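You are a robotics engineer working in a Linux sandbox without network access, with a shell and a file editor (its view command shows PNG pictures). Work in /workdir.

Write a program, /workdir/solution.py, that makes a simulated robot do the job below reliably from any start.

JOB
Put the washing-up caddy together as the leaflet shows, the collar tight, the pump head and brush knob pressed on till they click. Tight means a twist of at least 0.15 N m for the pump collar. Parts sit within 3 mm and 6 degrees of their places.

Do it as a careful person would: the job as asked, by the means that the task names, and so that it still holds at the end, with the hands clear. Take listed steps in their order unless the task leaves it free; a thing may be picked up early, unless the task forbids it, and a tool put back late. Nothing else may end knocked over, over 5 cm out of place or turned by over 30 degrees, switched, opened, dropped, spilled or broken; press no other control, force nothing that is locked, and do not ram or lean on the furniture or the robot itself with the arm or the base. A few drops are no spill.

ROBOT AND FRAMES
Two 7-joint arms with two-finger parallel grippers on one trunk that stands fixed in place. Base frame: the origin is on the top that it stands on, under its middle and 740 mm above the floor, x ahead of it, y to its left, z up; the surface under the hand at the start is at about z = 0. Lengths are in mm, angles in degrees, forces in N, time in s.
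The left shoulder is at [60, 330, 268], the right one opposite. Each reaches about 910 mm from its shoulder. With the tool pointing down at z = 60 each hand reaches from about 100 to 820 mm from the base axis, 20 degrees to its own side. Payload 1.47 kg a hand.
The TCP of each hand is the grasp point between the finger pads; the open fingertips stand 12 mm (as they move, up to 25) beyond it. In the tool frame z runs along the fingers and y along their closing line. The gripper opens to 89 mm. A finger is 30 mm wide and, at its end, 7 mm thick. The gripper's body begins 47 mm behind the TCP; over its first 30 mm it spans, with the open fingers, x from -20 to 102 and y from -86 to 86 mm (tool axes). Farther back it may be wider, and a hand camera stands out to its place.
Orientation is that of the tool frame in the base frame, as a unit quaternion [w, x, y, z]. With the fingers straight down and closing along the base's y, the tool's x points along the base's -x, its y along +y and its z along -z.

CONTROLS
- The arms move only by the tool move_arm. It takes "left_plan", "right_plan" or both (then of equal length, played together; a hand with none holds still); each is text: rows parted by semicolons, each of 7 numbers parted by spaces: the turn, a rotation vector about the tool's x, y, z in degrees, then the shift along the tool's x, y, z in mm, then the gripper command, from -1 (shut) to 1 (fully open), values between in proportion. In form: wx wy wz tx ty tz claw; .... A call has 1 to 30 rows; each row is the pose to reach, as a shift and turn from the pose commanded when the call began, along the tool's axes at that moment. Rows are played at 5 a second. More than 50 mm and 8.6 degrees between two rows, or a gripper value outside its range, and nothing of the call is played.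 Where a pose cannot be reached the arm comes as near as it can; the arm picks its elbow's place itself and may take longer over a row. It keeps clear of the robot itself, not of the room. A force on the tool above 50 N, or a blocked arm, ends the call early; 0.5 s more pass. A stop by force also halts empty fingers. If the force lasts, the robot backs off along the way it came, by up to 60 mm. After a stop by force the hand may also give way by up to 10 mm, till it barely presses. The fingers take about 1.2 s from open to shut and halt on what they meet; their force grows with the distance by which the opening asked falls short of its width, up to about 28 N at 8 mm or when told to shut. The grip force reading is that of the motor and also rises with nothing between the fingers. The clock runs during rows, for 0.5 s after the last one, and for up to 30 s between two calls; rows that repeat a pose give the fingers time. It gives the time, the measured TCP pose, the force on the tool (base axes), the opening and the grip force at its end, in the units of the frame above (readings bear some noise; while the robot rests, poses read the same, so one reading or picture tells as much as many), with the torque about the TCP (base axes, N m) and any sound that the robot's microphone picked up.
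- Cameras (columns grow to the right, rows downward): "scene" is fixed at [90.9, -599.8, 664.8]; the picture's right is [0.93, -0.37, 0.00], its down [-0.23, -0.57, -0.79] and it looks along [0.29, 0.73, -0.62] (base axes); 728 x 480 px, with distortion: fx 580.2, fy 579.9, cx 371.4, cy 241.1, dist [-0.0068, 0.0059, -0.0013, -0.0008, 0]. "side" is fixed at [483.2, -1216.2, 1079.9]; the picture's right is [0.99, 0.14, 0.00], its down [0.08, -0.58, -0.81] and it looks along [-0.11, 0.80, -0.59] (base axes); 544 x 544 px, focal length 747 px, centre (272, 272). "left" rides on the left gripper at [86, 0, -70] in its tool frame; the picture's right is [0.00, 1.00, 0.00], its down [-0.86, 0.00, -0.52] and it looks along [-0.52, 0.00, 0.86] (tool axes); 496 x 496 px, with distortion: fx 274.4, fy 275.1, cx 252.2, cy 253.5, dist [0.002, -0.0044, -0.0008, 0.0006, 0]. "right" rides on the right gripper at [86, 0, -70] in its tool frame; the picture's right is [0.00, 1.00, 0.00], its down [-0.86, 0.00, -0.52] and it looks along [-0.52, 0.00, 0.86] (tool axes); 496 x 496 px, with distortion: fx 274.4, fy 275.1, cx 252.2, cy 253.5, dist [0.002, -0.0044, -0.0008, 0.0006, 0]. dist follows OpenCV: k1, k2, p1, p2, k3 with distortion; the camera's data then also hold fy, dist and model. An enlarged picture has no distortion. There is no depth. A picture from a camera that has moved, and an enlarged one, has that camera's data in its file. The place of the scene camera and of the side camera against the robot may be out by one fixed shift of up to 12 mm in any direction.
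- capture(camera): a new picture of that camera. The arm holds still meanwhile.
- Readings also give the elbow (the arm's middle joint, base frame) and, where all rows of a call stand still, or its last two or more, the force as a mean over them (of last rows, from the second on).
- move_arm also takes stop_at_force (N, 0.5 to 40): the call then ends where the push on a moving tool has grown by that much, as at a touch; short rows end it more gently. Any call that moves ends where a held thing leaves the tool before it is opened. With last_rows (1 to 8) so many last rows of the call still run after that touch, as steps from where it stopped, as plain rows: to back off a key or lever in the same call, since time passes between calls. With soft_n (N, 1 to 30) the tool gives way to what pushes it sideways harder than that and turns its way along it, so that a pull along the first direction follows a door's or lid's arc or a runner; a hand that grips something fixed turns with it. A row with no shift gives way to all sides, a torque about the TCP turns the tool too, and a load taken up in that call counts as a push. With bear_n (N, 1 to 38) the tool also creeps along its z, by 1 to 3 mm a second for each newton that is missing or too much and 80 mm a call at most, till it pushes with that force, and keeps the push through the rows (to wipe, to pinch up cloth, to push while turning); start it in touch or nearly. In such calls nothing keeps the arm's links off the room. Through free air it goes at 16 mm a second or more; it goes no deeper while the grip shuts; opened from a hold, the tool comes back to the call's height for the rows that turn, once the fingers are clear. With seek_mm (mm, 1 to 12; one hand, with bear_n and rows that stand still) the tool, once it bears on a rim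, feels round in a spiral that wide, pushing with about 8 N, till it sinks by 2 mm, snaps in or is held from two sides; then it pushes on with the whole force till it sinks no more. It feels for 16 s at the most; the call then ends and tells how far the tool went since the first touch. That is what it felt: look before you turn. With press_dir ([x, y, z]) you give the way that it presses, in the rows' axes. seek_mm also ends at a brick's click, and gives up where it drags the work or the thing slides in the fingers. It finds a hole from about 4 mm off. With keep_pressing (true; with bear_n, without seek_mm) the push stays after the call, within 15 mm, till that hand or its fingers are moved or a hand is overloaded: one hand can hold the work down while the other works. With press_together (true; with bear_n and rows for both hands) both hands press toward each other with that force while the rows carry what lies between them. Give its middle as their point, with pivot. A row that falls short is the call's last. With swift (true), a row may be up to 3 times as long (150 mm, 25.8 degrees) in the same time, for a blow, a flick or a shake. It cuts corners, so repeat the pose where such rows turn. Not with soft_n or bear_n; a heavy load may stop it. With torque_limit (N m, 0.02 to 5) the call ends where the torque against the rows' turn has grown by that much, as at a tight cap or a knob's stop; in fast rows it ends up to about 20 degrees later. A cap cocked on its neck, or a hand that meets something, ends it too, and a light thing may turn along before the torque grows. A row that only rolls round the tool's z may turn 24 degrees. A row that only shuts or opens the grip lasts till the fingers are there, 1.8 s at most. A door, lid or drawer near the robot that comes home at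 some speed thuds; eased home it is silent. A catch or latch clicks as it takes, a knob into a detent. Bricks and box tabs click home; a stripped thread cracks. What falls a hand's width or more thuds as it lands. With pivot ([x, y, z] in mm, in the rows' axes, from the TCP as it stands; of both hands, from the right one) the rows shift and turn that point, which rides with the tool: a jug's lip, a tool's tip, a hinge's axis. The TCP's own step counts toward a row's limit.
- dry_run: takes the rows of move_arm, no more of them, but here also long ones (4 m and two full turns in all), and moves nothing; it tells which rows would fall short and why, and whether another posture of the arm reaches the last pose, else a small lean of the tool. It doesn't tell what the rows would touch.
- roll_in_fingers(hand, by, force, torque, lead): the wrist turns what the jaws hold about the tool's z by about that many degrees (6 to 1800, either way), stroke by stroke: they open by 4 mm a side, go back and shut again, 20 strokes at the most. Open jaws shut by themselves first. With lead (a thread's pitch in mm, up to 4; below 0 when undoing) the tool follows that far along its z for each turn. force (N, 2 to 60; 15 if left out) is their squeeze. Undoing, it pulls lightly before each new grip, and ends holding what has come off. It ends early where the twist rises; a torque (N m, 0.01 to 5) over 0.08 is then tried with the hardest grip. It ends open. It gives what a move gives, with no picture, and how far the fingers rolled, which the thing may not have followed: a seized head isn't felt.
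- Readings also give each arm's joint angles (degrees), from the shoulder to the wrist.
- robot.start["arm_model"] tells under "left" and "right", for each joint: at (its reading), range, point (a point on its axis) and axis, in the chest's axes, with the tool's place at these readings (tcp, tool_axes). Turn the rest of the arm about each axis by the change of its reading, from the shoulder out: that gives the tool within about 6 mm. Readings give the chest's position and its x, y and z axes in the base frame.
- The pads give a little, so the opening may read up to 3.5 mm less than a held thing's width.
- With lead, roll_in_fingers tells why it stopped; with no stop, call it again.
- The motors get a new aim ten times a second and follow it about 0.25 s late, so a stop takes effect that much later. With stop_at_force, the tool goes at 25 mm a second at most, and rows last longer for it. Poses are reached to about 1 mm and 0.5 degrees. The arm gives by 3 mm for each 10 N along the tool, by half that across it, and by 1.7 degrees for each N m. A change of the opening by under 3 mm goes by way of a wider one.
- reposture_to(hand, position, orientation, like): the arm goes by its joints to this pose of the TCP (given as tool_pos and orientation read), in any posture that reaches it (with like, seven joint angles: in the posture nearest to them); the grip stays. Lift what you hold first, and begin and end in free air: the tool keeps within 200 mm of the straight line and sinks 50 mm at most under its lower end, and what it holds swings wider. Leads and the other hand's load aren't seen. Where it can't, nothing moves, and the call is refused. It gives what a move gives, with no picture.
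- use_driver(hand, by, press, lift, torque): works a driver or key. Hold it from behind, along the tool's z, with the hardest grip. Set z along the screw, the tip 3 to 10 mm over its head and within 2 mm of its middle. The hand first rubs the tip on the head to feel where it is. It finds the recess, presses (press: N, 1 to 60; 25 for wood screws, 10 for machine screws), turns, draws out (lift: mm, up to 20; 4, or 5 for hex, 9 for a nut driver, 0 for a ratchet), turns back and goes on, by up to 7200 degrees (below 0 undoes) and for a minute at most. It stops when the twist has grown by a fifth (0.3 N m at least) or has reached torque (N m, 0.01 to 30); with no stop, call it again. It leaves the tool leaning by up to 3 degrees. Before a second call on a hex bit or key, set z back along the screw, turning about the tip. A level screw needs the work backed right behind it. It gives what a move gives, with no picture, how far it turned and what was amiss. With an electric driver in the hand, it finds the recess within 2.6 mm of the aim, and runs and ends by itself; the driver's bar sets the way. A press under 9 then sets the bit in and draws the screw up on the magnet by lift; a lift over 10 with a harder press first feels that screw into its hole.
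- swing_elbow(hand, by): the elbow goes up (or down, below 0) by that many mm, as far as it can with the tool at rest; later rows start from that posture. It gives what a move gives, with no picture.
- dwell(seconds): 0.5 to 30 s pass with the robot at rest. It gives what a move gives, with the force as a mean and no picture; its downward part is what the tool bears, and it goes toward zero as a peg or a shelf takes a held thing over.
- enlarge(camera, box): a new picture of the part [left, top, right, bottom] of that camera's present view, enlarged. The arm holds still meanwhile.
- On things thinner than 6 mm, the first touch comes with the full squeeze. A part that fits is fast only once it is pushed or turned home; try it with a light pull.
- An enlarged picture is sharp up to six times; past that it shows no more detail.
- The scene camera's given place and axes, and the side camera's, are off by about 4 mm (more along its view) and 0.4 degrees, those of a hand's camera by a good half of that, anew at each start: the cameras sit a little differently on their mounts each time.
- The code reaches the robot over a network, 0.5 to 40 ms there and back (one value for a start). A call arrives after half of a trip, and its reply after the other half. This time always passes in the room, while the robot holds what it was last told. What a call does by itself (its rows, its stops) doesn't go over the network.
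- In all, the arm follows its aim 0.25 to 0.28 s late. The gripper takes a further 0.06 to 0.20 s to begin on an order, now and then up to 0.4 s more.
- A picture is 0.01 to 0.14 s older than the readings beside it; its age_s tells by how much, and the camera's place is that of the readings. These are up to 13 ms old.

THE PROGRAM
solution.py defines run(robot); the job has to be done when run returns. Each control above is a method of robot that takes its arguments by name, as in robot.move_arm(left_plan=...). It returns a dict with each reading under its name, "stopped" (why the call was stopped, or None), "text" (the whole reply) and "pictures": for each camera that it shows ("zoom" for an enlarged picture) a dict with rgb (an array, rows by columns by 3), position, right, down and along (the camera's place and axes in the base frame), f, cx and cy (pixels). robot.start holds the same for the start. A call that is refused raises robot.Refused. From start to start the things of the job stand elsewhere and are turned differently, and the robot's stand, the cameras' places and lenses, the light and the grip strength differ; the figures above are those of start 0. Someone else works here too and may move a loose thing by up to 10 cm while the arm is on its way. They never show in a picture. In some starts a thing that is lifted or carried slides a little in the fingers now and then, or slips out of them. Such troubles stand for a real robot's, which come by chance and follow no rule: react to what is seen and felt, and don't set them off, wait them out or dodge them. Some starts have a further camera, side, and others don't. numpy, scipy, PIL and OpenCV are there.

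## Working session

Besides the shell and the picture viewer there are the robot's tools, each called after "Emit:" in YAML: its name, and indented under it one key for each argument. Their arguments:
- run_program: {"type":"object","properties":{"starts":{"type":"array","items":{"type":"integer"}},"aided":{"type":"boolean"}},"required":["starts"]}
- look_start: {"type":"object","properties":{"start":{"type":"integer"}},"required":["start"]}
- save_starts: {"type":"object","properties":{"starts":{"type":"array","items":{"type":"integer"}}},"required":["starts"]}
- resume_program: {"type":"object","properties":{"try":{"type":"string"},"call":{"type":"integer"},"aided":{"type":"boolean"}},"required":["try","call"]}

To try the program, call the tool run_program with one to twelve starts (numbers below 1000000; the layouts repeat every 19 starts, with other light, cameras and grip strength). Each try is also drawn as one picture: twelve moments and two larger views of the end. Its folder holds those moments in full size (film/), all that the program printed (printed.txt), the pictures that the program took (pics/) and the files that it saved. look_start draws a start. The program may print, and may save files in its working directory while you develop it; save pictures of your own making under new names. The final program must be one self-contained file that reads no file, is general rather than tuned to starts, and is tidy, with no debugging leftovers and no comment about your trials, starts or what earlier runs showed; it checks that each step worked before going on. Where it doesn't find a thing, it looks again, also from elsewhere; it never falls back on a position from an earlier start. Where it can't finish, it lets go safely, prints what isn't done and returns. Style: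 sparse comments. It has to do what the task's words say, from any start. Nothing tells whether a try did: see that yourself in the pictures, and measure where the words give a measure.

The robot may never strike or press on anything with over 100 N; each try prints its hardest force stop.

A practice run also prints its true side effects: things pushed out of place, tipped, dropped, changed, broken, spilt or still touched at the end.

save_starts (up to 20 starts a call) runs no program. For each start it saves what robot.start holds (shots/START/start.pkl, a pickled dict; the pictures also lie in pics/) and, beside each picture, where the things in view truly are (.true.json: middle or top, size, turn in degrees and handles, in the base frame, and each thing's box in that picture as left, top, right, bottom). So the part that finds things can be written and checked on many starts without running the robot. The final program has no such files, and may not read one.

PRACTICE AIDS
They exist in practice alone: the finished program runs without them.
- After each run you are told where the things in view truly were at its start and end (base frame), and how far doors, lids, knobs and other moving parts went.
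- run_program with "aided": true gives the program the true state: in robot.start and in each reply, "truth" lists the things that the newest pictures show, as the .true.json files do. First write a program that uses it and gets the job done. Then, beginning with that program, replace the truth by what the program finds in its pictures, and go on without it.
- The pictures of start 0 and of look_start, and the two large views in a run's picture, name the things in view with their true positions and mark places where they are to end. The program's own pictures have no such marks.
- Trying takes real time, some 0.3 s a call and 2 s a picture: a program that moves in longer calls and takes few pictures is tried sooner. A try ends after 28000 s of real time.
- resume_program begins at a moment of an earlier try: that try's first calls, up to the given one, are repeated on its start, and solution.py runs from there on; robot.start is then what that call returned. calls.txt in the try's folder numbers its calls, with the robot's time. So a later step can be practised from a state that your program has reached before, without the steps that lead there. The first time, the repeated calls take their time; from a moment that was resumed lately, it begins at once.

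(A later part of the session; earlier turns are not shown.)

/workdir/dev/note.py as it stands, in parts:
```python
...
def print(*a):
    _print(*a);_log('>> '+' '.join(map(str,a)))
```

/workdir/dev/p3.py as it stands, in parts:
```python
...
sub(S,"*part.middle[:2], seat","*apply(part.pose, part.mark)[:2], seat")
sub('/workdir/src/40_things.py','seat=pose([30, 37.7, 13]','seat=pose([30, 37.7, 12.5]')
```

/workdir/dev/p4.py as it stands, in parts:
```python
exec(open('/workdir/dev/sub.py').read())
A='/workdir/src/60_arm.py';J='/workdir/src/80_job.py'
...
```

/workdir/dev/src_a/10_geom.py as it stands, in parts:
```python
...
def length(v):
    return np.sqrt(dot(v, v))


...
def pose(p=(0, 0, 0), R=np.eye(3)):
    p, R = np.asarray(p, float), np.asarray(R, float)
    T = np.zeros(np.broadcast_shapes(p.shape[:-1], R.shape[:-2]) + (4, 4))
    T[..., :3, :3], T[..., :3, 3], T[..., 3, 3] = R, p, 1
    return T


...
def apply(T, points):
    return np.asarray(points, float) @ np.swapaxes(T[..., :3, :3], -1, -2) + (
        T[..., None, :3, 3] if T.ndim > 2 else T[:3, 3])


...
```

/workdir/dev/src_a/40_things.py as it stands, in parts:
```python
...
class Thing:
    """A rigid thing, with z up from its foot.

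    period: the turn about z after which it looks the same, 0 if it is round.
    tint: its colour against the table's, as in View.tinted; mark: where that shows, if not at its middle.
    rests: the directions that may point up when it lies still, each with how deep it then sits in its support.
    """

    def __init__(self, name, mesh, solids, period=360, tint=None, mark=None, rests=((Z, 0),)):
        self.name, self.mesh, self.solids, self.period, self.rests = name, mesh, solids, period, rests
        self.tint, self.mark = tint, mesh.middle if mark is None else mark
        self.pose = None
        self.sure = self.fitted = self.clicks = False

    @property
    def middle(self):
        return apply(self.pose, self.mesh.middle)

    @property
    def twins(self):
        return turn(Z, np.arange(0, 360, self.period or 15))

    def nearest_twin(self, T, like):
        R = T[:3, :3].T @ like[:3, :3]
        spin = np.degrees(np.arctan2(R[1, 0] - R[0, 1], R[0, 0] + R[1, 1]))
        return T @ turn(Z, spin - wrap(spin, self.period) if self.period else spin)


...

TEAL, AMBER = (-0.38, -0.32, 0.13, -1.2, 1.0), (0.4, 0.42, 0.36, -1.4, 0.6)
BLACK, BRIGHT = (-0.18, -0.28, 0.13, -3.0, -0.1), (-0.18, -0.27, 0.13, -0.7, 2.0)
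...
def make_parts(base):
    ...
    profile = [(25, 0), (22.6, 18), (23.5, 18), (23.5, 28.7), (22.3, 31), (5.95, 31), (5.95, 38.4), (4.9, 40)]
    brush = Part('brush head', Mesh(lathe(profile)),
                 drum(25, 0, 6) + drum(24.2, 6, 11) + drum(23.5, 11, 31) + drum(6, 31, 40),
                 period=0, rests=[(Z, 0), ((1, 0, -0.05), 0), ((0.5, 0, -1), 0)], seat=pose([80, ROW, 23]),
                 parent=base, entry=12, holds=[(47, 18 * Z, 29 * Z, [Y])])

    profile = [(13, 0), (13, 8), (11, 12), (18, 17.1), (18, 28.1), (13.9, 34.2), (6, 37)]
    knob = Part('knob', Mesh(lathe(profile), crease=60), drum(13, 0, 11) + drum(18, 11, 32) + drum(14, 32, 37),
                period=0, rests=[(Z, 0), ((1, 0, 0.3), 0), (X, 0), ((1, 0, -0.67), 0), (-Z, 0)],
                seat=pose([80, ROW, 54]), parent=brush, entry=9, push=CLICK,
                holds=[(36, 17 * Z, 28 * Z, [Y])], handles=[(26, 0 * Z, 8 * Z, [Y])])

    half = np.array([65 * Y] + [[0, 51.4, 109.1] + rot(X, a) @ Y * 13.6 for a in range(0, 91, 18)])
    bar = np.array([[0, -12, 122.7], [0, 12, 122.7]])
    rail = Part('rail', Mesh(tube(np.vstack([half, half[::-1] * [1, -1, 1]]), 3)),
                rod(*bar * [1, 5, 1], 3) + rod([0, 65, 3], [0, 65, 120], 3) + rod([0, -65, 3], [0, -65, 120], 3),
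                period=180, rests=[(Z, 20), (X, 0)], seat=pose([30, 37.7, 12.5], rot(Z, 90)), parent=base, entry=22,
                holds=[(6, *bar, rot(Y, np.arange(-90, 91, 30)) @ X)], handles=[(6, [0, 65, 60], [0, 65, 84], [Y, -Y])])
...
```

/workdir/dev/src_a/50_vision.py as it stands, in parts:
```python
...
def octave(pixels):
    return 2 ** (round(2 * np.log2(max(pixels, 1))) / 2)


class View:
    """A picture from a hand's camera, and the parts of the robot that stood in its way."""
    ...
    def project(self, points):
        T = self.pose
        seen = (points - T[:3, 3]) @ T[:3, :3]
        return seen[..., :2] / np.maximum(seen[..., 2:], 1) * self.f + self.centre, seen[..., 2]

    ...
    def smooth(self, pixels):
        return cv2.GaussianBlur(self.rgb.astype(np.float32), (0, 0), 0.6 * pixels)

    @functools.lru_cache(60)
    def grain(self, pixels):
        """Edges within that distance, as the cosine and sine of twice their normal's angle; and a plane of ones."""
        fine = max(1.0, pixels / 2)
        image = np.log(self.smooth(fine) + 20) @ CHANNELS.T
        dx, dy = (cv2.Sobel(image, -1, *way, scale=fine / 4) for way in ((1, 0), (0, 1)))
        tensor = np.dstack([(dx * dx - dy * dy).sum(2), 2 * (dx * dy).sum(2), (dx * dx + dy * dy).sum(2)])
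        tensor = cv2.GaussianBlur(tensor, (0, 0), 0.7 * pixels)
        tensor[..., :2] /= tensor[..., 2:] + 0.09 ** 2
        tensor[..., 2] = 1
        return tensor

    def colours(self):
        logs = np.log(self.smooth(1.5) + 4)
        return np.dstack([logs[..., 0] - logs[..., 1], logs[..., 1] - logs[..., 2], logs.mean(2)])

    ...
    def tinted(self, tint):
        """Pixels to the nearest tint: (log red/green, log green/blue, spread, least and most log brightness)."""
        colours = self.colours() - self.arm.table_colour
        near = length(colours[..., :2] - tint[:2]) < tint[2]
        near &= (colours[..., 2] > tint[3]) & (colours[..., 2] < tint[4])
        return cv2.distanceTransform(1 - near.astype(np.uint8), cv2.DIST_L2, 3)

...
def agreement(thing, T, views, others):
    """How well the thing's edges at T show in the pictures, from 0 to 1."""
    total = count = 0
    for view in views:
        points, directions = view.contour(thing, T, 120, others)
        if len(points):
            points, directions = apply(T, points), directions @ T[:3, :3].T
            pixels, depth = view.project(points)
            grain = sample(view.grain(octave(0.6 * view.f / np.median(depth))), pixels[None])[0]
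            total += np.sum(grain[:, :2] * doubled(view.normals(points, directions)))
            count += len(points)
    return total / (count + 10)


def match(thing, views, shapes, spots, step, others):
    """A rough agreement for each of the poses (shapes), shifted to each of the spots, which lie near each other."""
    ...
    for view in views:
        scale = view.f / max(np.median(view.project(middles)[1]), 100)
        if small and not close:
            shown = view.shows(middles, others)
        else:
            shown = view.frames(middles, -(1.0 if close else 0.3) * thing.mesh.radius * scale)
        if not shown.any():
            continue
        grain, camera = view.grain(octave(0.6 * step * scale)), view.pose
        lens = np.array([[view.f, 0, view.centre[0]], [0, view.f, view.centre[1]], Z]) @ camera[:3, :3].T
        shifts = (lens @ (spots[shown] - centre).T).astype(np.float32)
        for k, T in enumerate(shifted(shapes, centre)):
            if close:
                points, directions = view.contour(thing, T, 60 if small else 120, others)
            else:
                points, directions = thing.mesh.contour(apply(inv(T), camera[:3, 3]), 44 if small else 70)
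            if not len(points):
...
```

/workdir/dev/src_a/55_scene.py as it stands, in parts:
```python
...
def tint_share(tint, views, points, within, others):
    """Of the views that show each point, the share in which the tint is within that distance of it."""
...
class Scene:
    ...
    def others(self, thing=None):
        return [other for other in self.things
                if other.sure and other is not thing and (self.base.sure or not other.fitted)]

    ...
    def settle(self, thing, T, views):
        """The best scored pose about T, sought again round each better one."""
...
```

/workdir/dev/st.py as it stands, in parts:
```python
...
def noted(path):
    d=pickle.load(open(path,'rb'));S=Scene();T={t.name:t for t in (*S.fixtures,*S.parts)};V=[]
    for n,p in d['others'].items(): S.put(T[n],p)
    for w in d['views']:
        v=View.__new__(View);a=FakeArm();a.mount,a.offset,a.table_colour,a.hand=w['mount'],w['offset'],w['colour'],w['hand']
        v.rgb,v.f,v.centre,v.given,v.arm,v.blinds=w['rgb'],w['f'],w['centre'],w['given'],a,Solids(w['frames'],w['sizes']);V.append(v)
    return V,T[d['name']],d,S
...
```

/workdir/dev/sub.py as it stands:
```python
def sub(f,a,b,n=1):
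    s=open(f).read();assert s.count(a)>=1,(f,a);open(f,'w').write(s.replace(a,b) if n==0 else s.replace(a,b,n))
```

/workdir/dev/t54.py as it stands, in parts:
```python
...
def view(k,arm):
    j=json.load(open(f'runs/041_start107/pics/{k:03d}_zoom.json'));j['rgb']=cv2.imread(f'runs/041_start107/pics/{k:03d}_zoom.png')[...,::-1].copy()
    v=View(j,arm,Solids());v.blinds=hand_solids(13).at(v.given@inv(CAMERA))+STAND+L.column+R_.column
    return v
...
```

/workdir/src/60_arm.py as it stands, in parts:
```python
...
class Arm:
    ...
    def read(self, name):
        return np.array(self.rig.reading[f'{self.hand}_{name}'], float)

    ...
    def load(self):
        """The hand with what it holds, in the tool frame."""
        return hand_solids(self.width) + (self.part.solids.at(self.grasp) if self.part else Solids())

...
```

```bash
cd /workdir && cat > /tmp/e.py <<'E'
exec(open('dev/sub.py').read())
sub('src/50_vision.py',"def grain(self, pixels):","def grain(self, pixels, contrast):")
sub('src/50_vision.py',"tensor[..., 2:] + 0.09 ** 2","tensor[..., 2:] + contrast ** 2")
sub('src/50_vision.py',"view.grain(octave(0.6 * view.f / np.median(depth))), pixels","view.grain(octave(0.6 * view.f / np.median(depth)), thing.contrast), pixels")
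sub('src/50_vision.py',"view.grain(octave(0.6 * step * scale)), view.pose","view.grain(octave(0.6 * step * scale), thing.contrast), view.pose")
sub('src/40_things.py',"""    rests: the directions that may point up when it lies still, each with how deep it then sits in its support.
""","""    rests: the directions that may point up when it lies still, each with how deep it then sits in its support.
    contrast: the strength at which an edge in a picture counts half.
""")
sub('src/40_things.py',"mark=None, rests=((Z, 0),)):","mark=None, rests=((Z, 0),), contrast=0.09):")
sub('src/40_things.py',"        self.tint, self.mark = tint, mesh.middle if mark is None else mark","        self.tint, self.mark, self.contrast = tint, mesh.middle if mark is None else mark, contrast")
E
python /tmp/e.py; cat > dev/t60.py <<'E'
exec(open('/workdir/dev/st.py').read())
import re
rows=[];CS=(0.09,0.06,0.04,0.025,0.015)
for f in sorted(glob.glob('runs/03[1-9]*/notes.txt')+glob.glob('runs/04*/notes.txt')):
    for l in open(f):
        m=re.match(r'#(\d+) .*s (confirm|take|in hand|verify) knob ([\d.]+)',l)
        if m:
            p=os.path.dirname(f)+f'/n{m[1]}.pkl'
            if not os.path.exists(p): continue
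            V,th,d,S=noted(p);T=d['T'];O=S.others(th)
            true=m[2]!='confirm' or T[2,2]>.99 and T[2,3]<26 or float(m[3])>.5
            out=[]
            for c in CS: th.contrast=c;out.append(agreement(th,T,V,O))
            rows.append((m[2] if true else 'false',p,out))
            View.grain.cache_clear();View.smooth.cache_clear()
pickle.dump(rows,open('/tmp/knob.pkl','wb'))
for k in('confirm','take','in hand','verify','false'):
    A=np.array([r[2] for r in rows if r[0]==k]);print(k,len(A))
    for q in (0,5,25,50,90,100): print('   ',q,(100*np.percentile(A,q,axis=0)).round())
E
time python dev/t60.py
```

```text
confirm 29
    0 [20. 22. 23. 23. 24.]
    5 [29. 40. 50. 59. 65.]
    25 [41. 52. 64. 70. 74.]
    50 [44. 57. 67. 74. 79.]
    90 [50. 62. 71. 78. 81.]
    100 [54. 63. 73. 79. 82.]
take 49
    0 [41. 54. 63. 67. 68.]
    5 [46. 58. 65. 70. 72.]
    25 [50. 61. 68. 74. 76.]
    50 [53. 64. 72. 77. 79.]
    90 [57. 68. 75. 79. 81.]
    100 [65. 73. 78. 81. 82.]
in hand 41
    0 [48. 54. 58. 61. 62.]
    5 [48. 55. 59. 63. 65.]
    25 [54. 59. 63. 66. 67.]
    50 [55. 61. 65. 67. 68.]
    90 [59. 65. 69. 71. 73.]
    100 [80. 82. 83. 84. 84.]
verify 78
    0 [46. 55. 61. 66. 69.]
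    5 [50. 59. 64. 69. 72.]
    25 [54. 63. 69. 73. 75.]
    50 [57. 65. 71. 75. 77.]
    90 [63. 70. 75. 78. 80.]
    100 [65. 72. 76. 80. 83.]
false 32
    0 [13. 14. 14. 15. 15.]
    5 [19. 21. 23. 23. 23.]
    25 [23. 26. 27. 29. 30.]
    50 [34. 36. 37. 37. 38.]
    90 [40. 43. 45. 46. 47.]
    100 [47. 50. 51. 52. 53.]
real	0m59.940s
user	0m52.540s
sys	0m5.530s
```

```bash
cd /workdir && cat > dev/t61.py <<'E'
exec(open('/workdir/dev/st.py').read())
rows=pickle.load(open('/tmp/knob.pkl','rb'))
rows=[r for r in rows if r[0]=='false' and r[2][0]>.26 or r[0]=='confirm' and r[2][0]<.42][int(sys.argv[1])::2]
for k,p,out in rows:
    V,th,d,S=noted(p);th.contrast=0.04
    for n in d['others']:
        t=next(t for t in S.parts+list(S.fixtures) if t.name==n)
        if isinstance(t,Part) and length((t.pose-S.base.pose@t.seat)[:2,3])<5: t.fitted=True
    sc,T=S.settle(th,d['T'],V)
    cols=[]
    for v in V:
        px=v.project(apply(T,th.mesh.middle)[None])[0][0].round().astype(int).clip(8,480)
        cols.append(np.median((v.colours()-v.arm.table_colour)[px[1]-8:px[1]+8,px[0]-8:px[0]+8].reshape(-1,3),0))
    print(k,p[5:],(100*np.array(out)).round(),'->',round(sc,2),T[:3,3],T[:3,2],(100*np.ravel(cols)).round(),flush=True)
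    View.grain.cache_clear();View.smooth.cache_clear();View.tinted.cache_clear()
E
(python dev/t61.py 0 > /tmp/a.txt 2>&1 & python dev/t61.py 1 > /tmp/b.txt 2>&1; wait); cat /tmp/a.txt /tmp/b.txt | sort
```

```text
confirm 032_start43/n106.pkl [41. 55. 66. 75. 79.] -> 0.66 [ 366.1 -220.6   24. ] [ 0. -0.  1.] [ 3.  4. 12.  3.  5.  8.]
confirm 032_start43/n112.pkl [39. 48. 56. 63. 67.] -> 0.56 [ 316.8 -207.5   24. ] [ 0. -0.  1.] [ 3.  6.  6.  3.  6. 12.]
confirm 032_start43/n118.pkl [36. 46. 55. 63. 69.] -> 0.57 [ 318.5 -207.5   24.9] [-0.1  0.   1. ] [ 3.  5. 13.  4.  8.  5.]
confirm 032_start43/n126.pkl [41. 52. 62. 70. 75.] -> 0.61 [ 318.4 -206.7   24. ] [0. 0. 1.] [ 3.  7.  8.  3.  4. 10.]
confirm 032_start43/n86.pkl [30. 40. 50. 58. 64.] -> 0.5 [ 367.7 -222.    25.1] [-0.1  0.   1. ] [ 2.  4. 15.  3.  4. 13.]
confirm 032_start43/n92.pkl [28. 39. 50. 60. 67.] -> 0.49 [ 365.2 -221.6   24. ] [ 0. -0.  1.] [ 3.  5.  4.  3.  5. 20.]
confirm 032_start43/n98.pkl [37. 51. 64. 73. 78.] -> 0.6 [ 366.1 -220.9   24. ] [-0. -0.  1.] [ 3.  5.  7.  3.  5. 15.]
confirm 036_start66/n73.pkl [40. 52. 62. 70. 75.] -> 0.62 [ 326.6 -186.1   24.7] [-0. -0.  1.] [ 2.  2. 26.  5.  8.  2.]
confirm 044_start145/n28.pkl [20. 22. 23. 23. 24.] -> 0.19 [329.3 380.9  15.7] [-0.8  0.5  0.3] [ 53. -22. -27.  58. -21. -43.]
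confirm 044_start145/n36.pkl [41. 55. 67. 75. 80.] -> 0.67 [ 334.3 -357.6   24. ] [ 0. -0.  1.] [ 4.  8. 15.  2.  4. 26.]
false 032_start39/n68.pkl [34. 36. 38. 39. 40.] -> 0.48 [232.4  -6.4  53.4] [-0.1  0.8  0.6] [-33. -32. -18.   2.   4.  17.]
false 032_start42/n67.pkl [34. 36. 36. 36. 36.] -> 0.46 [269.3   0.4  53.5] [-0.  -0.8  0.6] [-28. -30.   4.   2.   5. -11.]
false 032_start42/n69.pkl [30. 33. 34. 35. 36.] -> 0.34 [238.8  17.4  30.3] [0.1 0.3 0.9] [-42. -33. -69. -37. -33. -96.]
false 032_start43/n100.pkl [34. 36. 38. 39. 40.] -> 0.4 [315.  -40.8  46.5] [-0.7 -0.4  0.6] [-43. -32. -17. -25. -30.  18.]
false 032_start43/n102.pkl [34. 36. 38. 39. 39.] -> 0.41 [294.3 -14.9  49.3] [-0.8 -0.4  0.4] [-37. -32.   7. -24. -30.  30.]
false 032_start43/n104.pkl [37. 38. 39. 40. 41.] -> 0.47 [303.9  -0.6  51.8] [0.7 0.4 0.6] [-35. -32. -33.  -2.  -3.   9.]
false 032_start43/n114.pkl [39. 42. 43. 43. 43.] -> 0.4 [313.5 -36.2  48.2] [-0.7 -0.4  0.6] [-42. -32.  -9. -24. -30.  32.]
false 032_start43/n116.pkl [40. 43. 44. 44. 43.] -> 0.45 [303.3  -1.9  54.3] [0.6 0.5 0.6] [-34. -32. -25.  -1.  -2.   6.]
false 032_start43/n120.pkl [33. 35. 36. 37. 37.] -> 0.35 [317.1 -39.1  57.7] [-0.4 -0.2 -0.9] [-29. -31.  -3. -47. -33. -57.]
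false 032_start43/n122.pkl [39. 41. 42. 42. 43.] -> 0.47 [302.2  -1.3  54. ] [0.7 0.4 0.6] [-34. -32. -30.  -2.  -3.  12.]
false 032_start43/n124.pkl [34. 37. 38. 39. 39.] -> 0.41 [305.4  -6.6  48.4] [0.7 0.4 0.5] [-34. -32. -21. -29. -30.  33.]
false 032_start43/n96.pkl [35. 36. 37. 38. 38.] -> 0.34 [322.7 -33.6  55.4] [0.8 0.3 0.5] [-31. -32. -19.  -2.  -2.  -2.]
false 033_start48/n15.pkl [35. 38. 40. 41. 41.] -> 0.37 [ 279.8 -167.5   42.5] [-0.2  0.2  1. ] [ -1.  -5. -41.   0.  -1.  -5.]
false 033_start48/n17.pkl [27. 28. 30. 31. 31.] -> 0.33 [ 226.7 -130.2   39.7] [ 0.3 -0.   1. ] [ -1.  -5. -50.   4.   2. -17.]
false 033_start48/n21.pkl [27. 30. 32. 34. 34.] -> 0.28 [318.8 122.2  77.2] [-0.  -0.8 -0.6] [-36. -32.  25. -40. -33. -20.]
false 033_start48/n27.pkl [35. 38. 39. 40. 41.] -> 0.35 [ 279.5 -135.9   41.5] [-0.2  0.2  1. ] [ -1.  -5. -36.   2.  -0. -23.]
false 036_start66/n71.pkl [47. 50. 51. 52. 53.] -> 0.48 [256.3 -31.9  58. ] [-0.6  0.5  0.6] [ -0.   2.  15. -31. -32. -17.]
false 036_start66/n77.pkl [45. 47. 48. 48. 48.] -> 0.43 [261.    0.8  59.3] [ 0.6 -0.5 -0.6] [-24. -31.  17. -40. -33. -63.]
false 036_start66/n79.pkl [45. 47. 48. 48. 47.] -> 0.44 [243.  -28.   62.1] [ 0.6 -0.5 -0.7] [-40. -33. -67. -25. -31.  17.]
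false 036_start66/n83.pkl [40. 43. 45. 46. 47.] -> 0.43 [265.  -48.9  56.2] [-0.6  0.5 -0.7] [-24. -30.  26. -30. -32. -15.]
false 036_start66/n85.pkl [37. 39. 41. 43. 44.] -> 0.35 [280.5 -16.   50.8] [ 0.7 -0.6  0.5] [-29. -31.  38. -30. -32.  -4.]
```

```bash
cd /workdir && cat > /tmp/e.py <<'E'
exec(open('dev/sub.py').read())
sub('src/40_things.py',"TEAL, AMBER = (-0.38, -0.32, 0.13, -1.2, 1.0), (0.4, 0.42, 0.36, -1.4, 0.6)","TEAL, AMBER, WOOD = (-0.38, -0.32, 0.13, -1.2, 1.0), (0.4, 0.42, 0.36, -1.4, 0.6), (0.04, 0.06, 0.2, -1.5, 1.0)")
sub('src/40_things.py',"""                period=0, rests=[(Z, 0), ((1, 0, 0.3), 0), (X, 0), ((1, 0, -0.67), 0), (-Z, 0)],
""","""                period=0, tint=WOOD, contrast=0.03,
                rests=[(Z, 0), ((1, 0, 0.3), 0), (X, 0), ((1, 0, -0.67), 0), (-Z, 0)],
""")
E
python /tmp/e.py; sed -i 's/;th.contrast=0.04//' dev/t61.py; (python dev/t61.py 0 > /tmp/a.txt 2>&1 & python dev/t61.py 1 > /tmp/b.txt 2>&1; wait); cat /tmp/a.txt /tmp/b.txt | sort | cut -c1-120; cat > dev/t62.py <<'E'
exec(open('/workdir/dev/st.py').read())
rows=pickle.load(open('/tmp/knob.pkl','rb'));C=[];low=[]
for k,p,out in rows:
    if k=='false': continue
    V,th,d,S=noted(p)
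    for v in V:
        px=v.project(apply(d['T'],th.mesh.middle)[None])[0][0].round().astype(int).clip(8,480)
        C.append(np.median((v.colours()-v.arm.table_colour)[px[1]-8:px[1]+8,px[0]-8:px[0]+8].reshape(-1,3),0))
    s=tint_share(WOOD,V,apply(d['T'],th.mesh.middle)[None],7,S.others(th))[0]
    if s<.9: low.append((k,p,s))
    View.smooth.cache_clear();View.tinted.cache_clear()
print((100*np.percentile(C,[0,1,5,50,95,99,100],axis=0)).round(),low)
E
python dev/t62.py
```

```text
confirm 032_start43/n106.pkl [41. 55. 66. 75. 79.] -> 0.72 [ 366.1 -220.6   24. ] [ 0. -0.  1.] [ 3.  4. 12.  3.  5.  8.
confirm 032_start43/n112.pkl [39. 48. 56. 63. 67.] -> 0.6 [ 316.8 -207.5   24. ] [ 0. -0.  1.] [ 3.  6.  6.  3.  6. 12.]
confirm 032_start43/n118.pkl [36. 46. 55. 63. 69.] -> 0.63 [ 318.5 -207.5   24.9] [-0.1  0.   1. ] [ 3.  5. 13.  4.  8. 
confirm 032_start43/n126.pkl [41. 52. 62. 70. 75.] -> 0.66 [ 318.4 -206.7   24. ] [0. 0. 1.] [ 3.  7.  8.  3.  4. 10.]
confirm 032_start43/n86.pkl [30. 40. 50. 58. 64.] -> 0.57 [ 367.8 -221.8   25.1] [-0.1  0.   1. ] [ 2.  4. 15.  3.  4. 1
confirm 032_start43/n92.pkl [28. 39. 50. 60. 67.] -> 0.55 [ 365.2 -221.6   24. ] [ 0. -0.  1.] [ 3.  5.  4.  3.  5. 20.]
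confirm 032_start43/n98.pkl [37. 51. 64. 73. 78.] -> 0.66 [ 366.1 -220.9   24. ] [-0. -0.  1.] [ 3.  5.  7.  3.  5. 15.]
confirm 036_start66/n73.pkl [40. 52. 62. 70. 75.] -> 0.68 [ 326.4 -187.    24.2] [-0. -0.  1.] [ 2.  2. 26.  5.  8.  1.]
confirm 044_start145/n28.pkl [20. 22. 23. 23. 24.] -> 0.2 [312.5 404.8  18.5] [-0.1 -0.1  1. ] [ 49. -23. -29.  48. -20.
confirm 044_start145/n36.pkl [41. 55. 67. 75. 80.] -> 0.72 [ 334.3 -357.6   24. ] [ 0. -0.  1.] [ 4.  8. 15.  2.  4. 26.
false 032_start39/n68.pkl [34. 36. 38. 39. 40.] -> 0.39 [227.    3.   61.4] [ 0.1 -0.7 -0.7] [-35. -32. -21. -42. -33. -
false 032_start42/n67.pkl [34. 36. 36. 36. 36.] -> 0.31 [268.6 -17.5  33. ] [0.1 0.8 0.6] [-28. -30.   5. -25. -31.  -8.
false 032_start42/n69.pkl [30. 33. 34. 35. 36.] -> 0.33 [240.1  10.8  35. ] [-0.   0.6  0.8] [-46. -33. -78. -38. -33. -
false 032_start43/n100.pkl [34. 36. 38. 39. 40.] -> 0.35 [332.8 -31.9  53.6] [-0.7 -0.4 -0.6] [-36. -32. -41. -25. -30. 
false 032_start43/n102.pkl [34. 36. 38. 39. 39.] -> 0.41 [307.8  -5.1  56.3] [-0.6 -0.3 -0.7] [-29. -31.   2. -24. -30. 
false 032_start43/n104.pkl [37. 38. 39. 40. 41.] -> 0.35 [307.7  -0.4  57.6] [-0.7 -0.4 -0.7] [-37. -32. -34. -24. -30. 
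false 032_start43/n114.pkl [39. 42. 43. 43. 43.] -> 0.35 [330.7 -28.2  52.7] [-0.7 -0.4 -0.6] [-29. -32.  -3. -24. -30. 
false 032_start43/n116.pkl [40. 43. 44. 44. 43.] -> 0.34 [323.3   6.5  34.5] [-0.7 -0.4  0.5] [-34. -32. -28. -23. -31. 
false 032_start43/n120.pkl [33. 35. 36. 37. 37.] -> 0.31 [318.1 -41.7  57.8] [-0.4 -0.3 -0.9] [-27. -31.   6. -47. -32. 
false 032_start43/n122.pkl [39. 41. 42. 42. 43.] -> 0.41 [310.3   6.6  61. ] [-0.6 -0.4 -0.7] [-35. -32. -26. -45. -33. 
false 032_start43/n124.pkl [34. 37. 38. 39. 39.] -> 0.37 [289.9 -16.1  54.8] [ 0.6  0.5 -0.6] [-35. -32. -24. -25. -30. 
false 032_start43/n96.pkl [35. 36. 37. 38. 38.] -> 0.33 [341.8 -22.7  36.1] [-0.8 -0.5  0.4] [-31. -32. -16. -22. -31.  
false 033_start48/n15.pkl [35. 38. 40. 41. 41.] -> 0.35 [ 248.2 -161.1   54.7] [ 0.8 -0.1 -0.6] [ -1.  -5. -39.  -3.  -7
false 033_start48/n17.pkl [27. 28. 30. 31. 31.] -> 0.33 [ 227.2 -137.2   37.7] [0.3 0.3 0.9] [ -1.  -5. -50.   1.   1. -
false 033_start48/n21.pkl [27. 30. 32. 34. 34.] -> 0.25 [315.8 122.1  77.4] [-0.  -0.8 -0.6] [-37. -31.  27. -42. -33. -
false 033_start48/n27.pkl [35. 38. 39. 40. 41.] -> 0.35 [ 276.8 -136.5   41.9] [-0.1  0.2  1. ] [ -1.  -5. -36.   2.  -0
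false 036_start66/n71.pkl [47. 50. 51. 52. 53.] -> 0.49 [256.3 -31.9  58. ] [-0.6  0.5  0.6] [ -0.   2.  15. -31. -32. -
false 036_start66/n77.pkl [45. 47. 48. 48. 48.] -> 0.44 [261.    0.8  59.3] [ 0.6 -0.5 -0.6] [-24. -31.  17. -40. -33. -
false 036_start66/n79.pkl [45. 47. 48. 48. 47.] -> 0.44 [243.  -28.   62.1] [ 0.6 -0.5 -0.7] [-40. -33. -67. -25. -31.  
false 036_start66/n83.pkl [40. 43. 45. 46. 47.] -> 0.43 [265.  -48.9  56.2] [-0.6  0.5 -0.7] [-24. -30.  26. -30. -32. -
false 036_start66/n85.pkl [37. 39. 41. 43. 44.] -> 0.35 [280.4 -18.2  49.2] [ 0.7 -0.5  0.5] [-29. -31.  38. -30. -32.  
[[ -17.  -26. -177.]
 [  -1.  -14.  -55.]
 [   0.   -2.  -36.]
 [   4.    6.    4.]
 [  11.   17.   28.]
 [  14.   18.   35.]
 [  49.   35.   39.]] [('take', 'runs/031_start15/n69.pkl', np.float64(0.0)), ('take', 'runs/032_start42/n65.pkl', np.float64(0.0)), ('confirm', 'runs/044_start145/n28.pkl', np.float64(0.5))]
```

```bash
cd /workdir && ls && ls src dev runs | head -150 && cat buildf.sh && wc -l src/*.py solution.py
```

```text
build.sh
buildd.sh
buildf.sh
dev
last.sh
mont.py
pics
runs
shots
solution.py
src
start0
until.sh
v
dev:
cal.py
cal107.pkl
drop.py
drops.json
e1.py
e2.py
e3.py
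e4.py
e5.py
e6.py
e7.py
ends.py
ends.txt
env.py
final_a.py
fit0.py
lib0.py
lib1.py
lib2.py
meas.py
mont.py
note.py
p1.py
p2.py
p3.py
p4.py
pm.py
s107.pkl
shape.py
src_0415
src_0730
src_a
st.py
sub.py
t10.py
t11.py
t12.py
t13.py
t14.py
t15.py
t16.py
t17.py
t18.py
t19.py
t2.py
t20.py
t21.py
t22.py
t23.py
t24.py
t25.py
t26.py
t27.py
t28.py
t29.py
t3.py
t30.py
t31.py
t32.py
t33.py
t34.py
t35.py
t36.py
t37.py
t38.py
t39.py
t4.py
t40.py
t41.py
t42.py
t43.py
t44.py
t5.py
t50.py
t51.py
t52.py
t53.py
t54.py
t55.py
t56.py
t57.py
t58.py
t59.py
t6.py
t60.py
t61.py
t62.py
t7.py
t8.py
t9.py
t_kin.py
truths.py

runs:
002_start0
003_start12
004_start1
005_start1
006_start2
007_start2
008_start12
008_start2
009_start1
010_start1
011_start1
012_start1
012_start3
013_start3
014_start3
015_start16
016_start19
016_start21
016_start24
016_start25
016_start26
016_start29
016_start30
016_start31
016_start35
016_start37
017_start2
018_start3
019_start3
020_start3
021_start3
022_start3
023_start3
024_start3
025_start3
026_start3
027_start0
027_start1
027_start10
027_start2
028_start12
028_start2
028_start5
028_start6
029_start12
029_start16
029_start18
029_start7
030_start12
030_start14
030_start17
030_start7
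031_start11
031_start13
031_start15
#!/bin/sh
# final build: the sources without the debugging notes
cd /workdir && cat src/*.py | grep -v "^ *note(" | sed 's/ as refusal:/:/' > solution.py
python -c "import ast;ast.parse(open('solution.py').read())"
   125 src/10_geom.py
    85 src/20_kin.py
   132 src/25_solid.py
    99 src/30_mesh.py
   148 src/40_things.py
   257 src/50_vision.py
   226 src/55_scene.py
   314 src/60_arm.py
   264 src/65_plan.py
   178 src/70_rig.py
   380 src/80_job.py
  2264 solution.py
  4472 total
```

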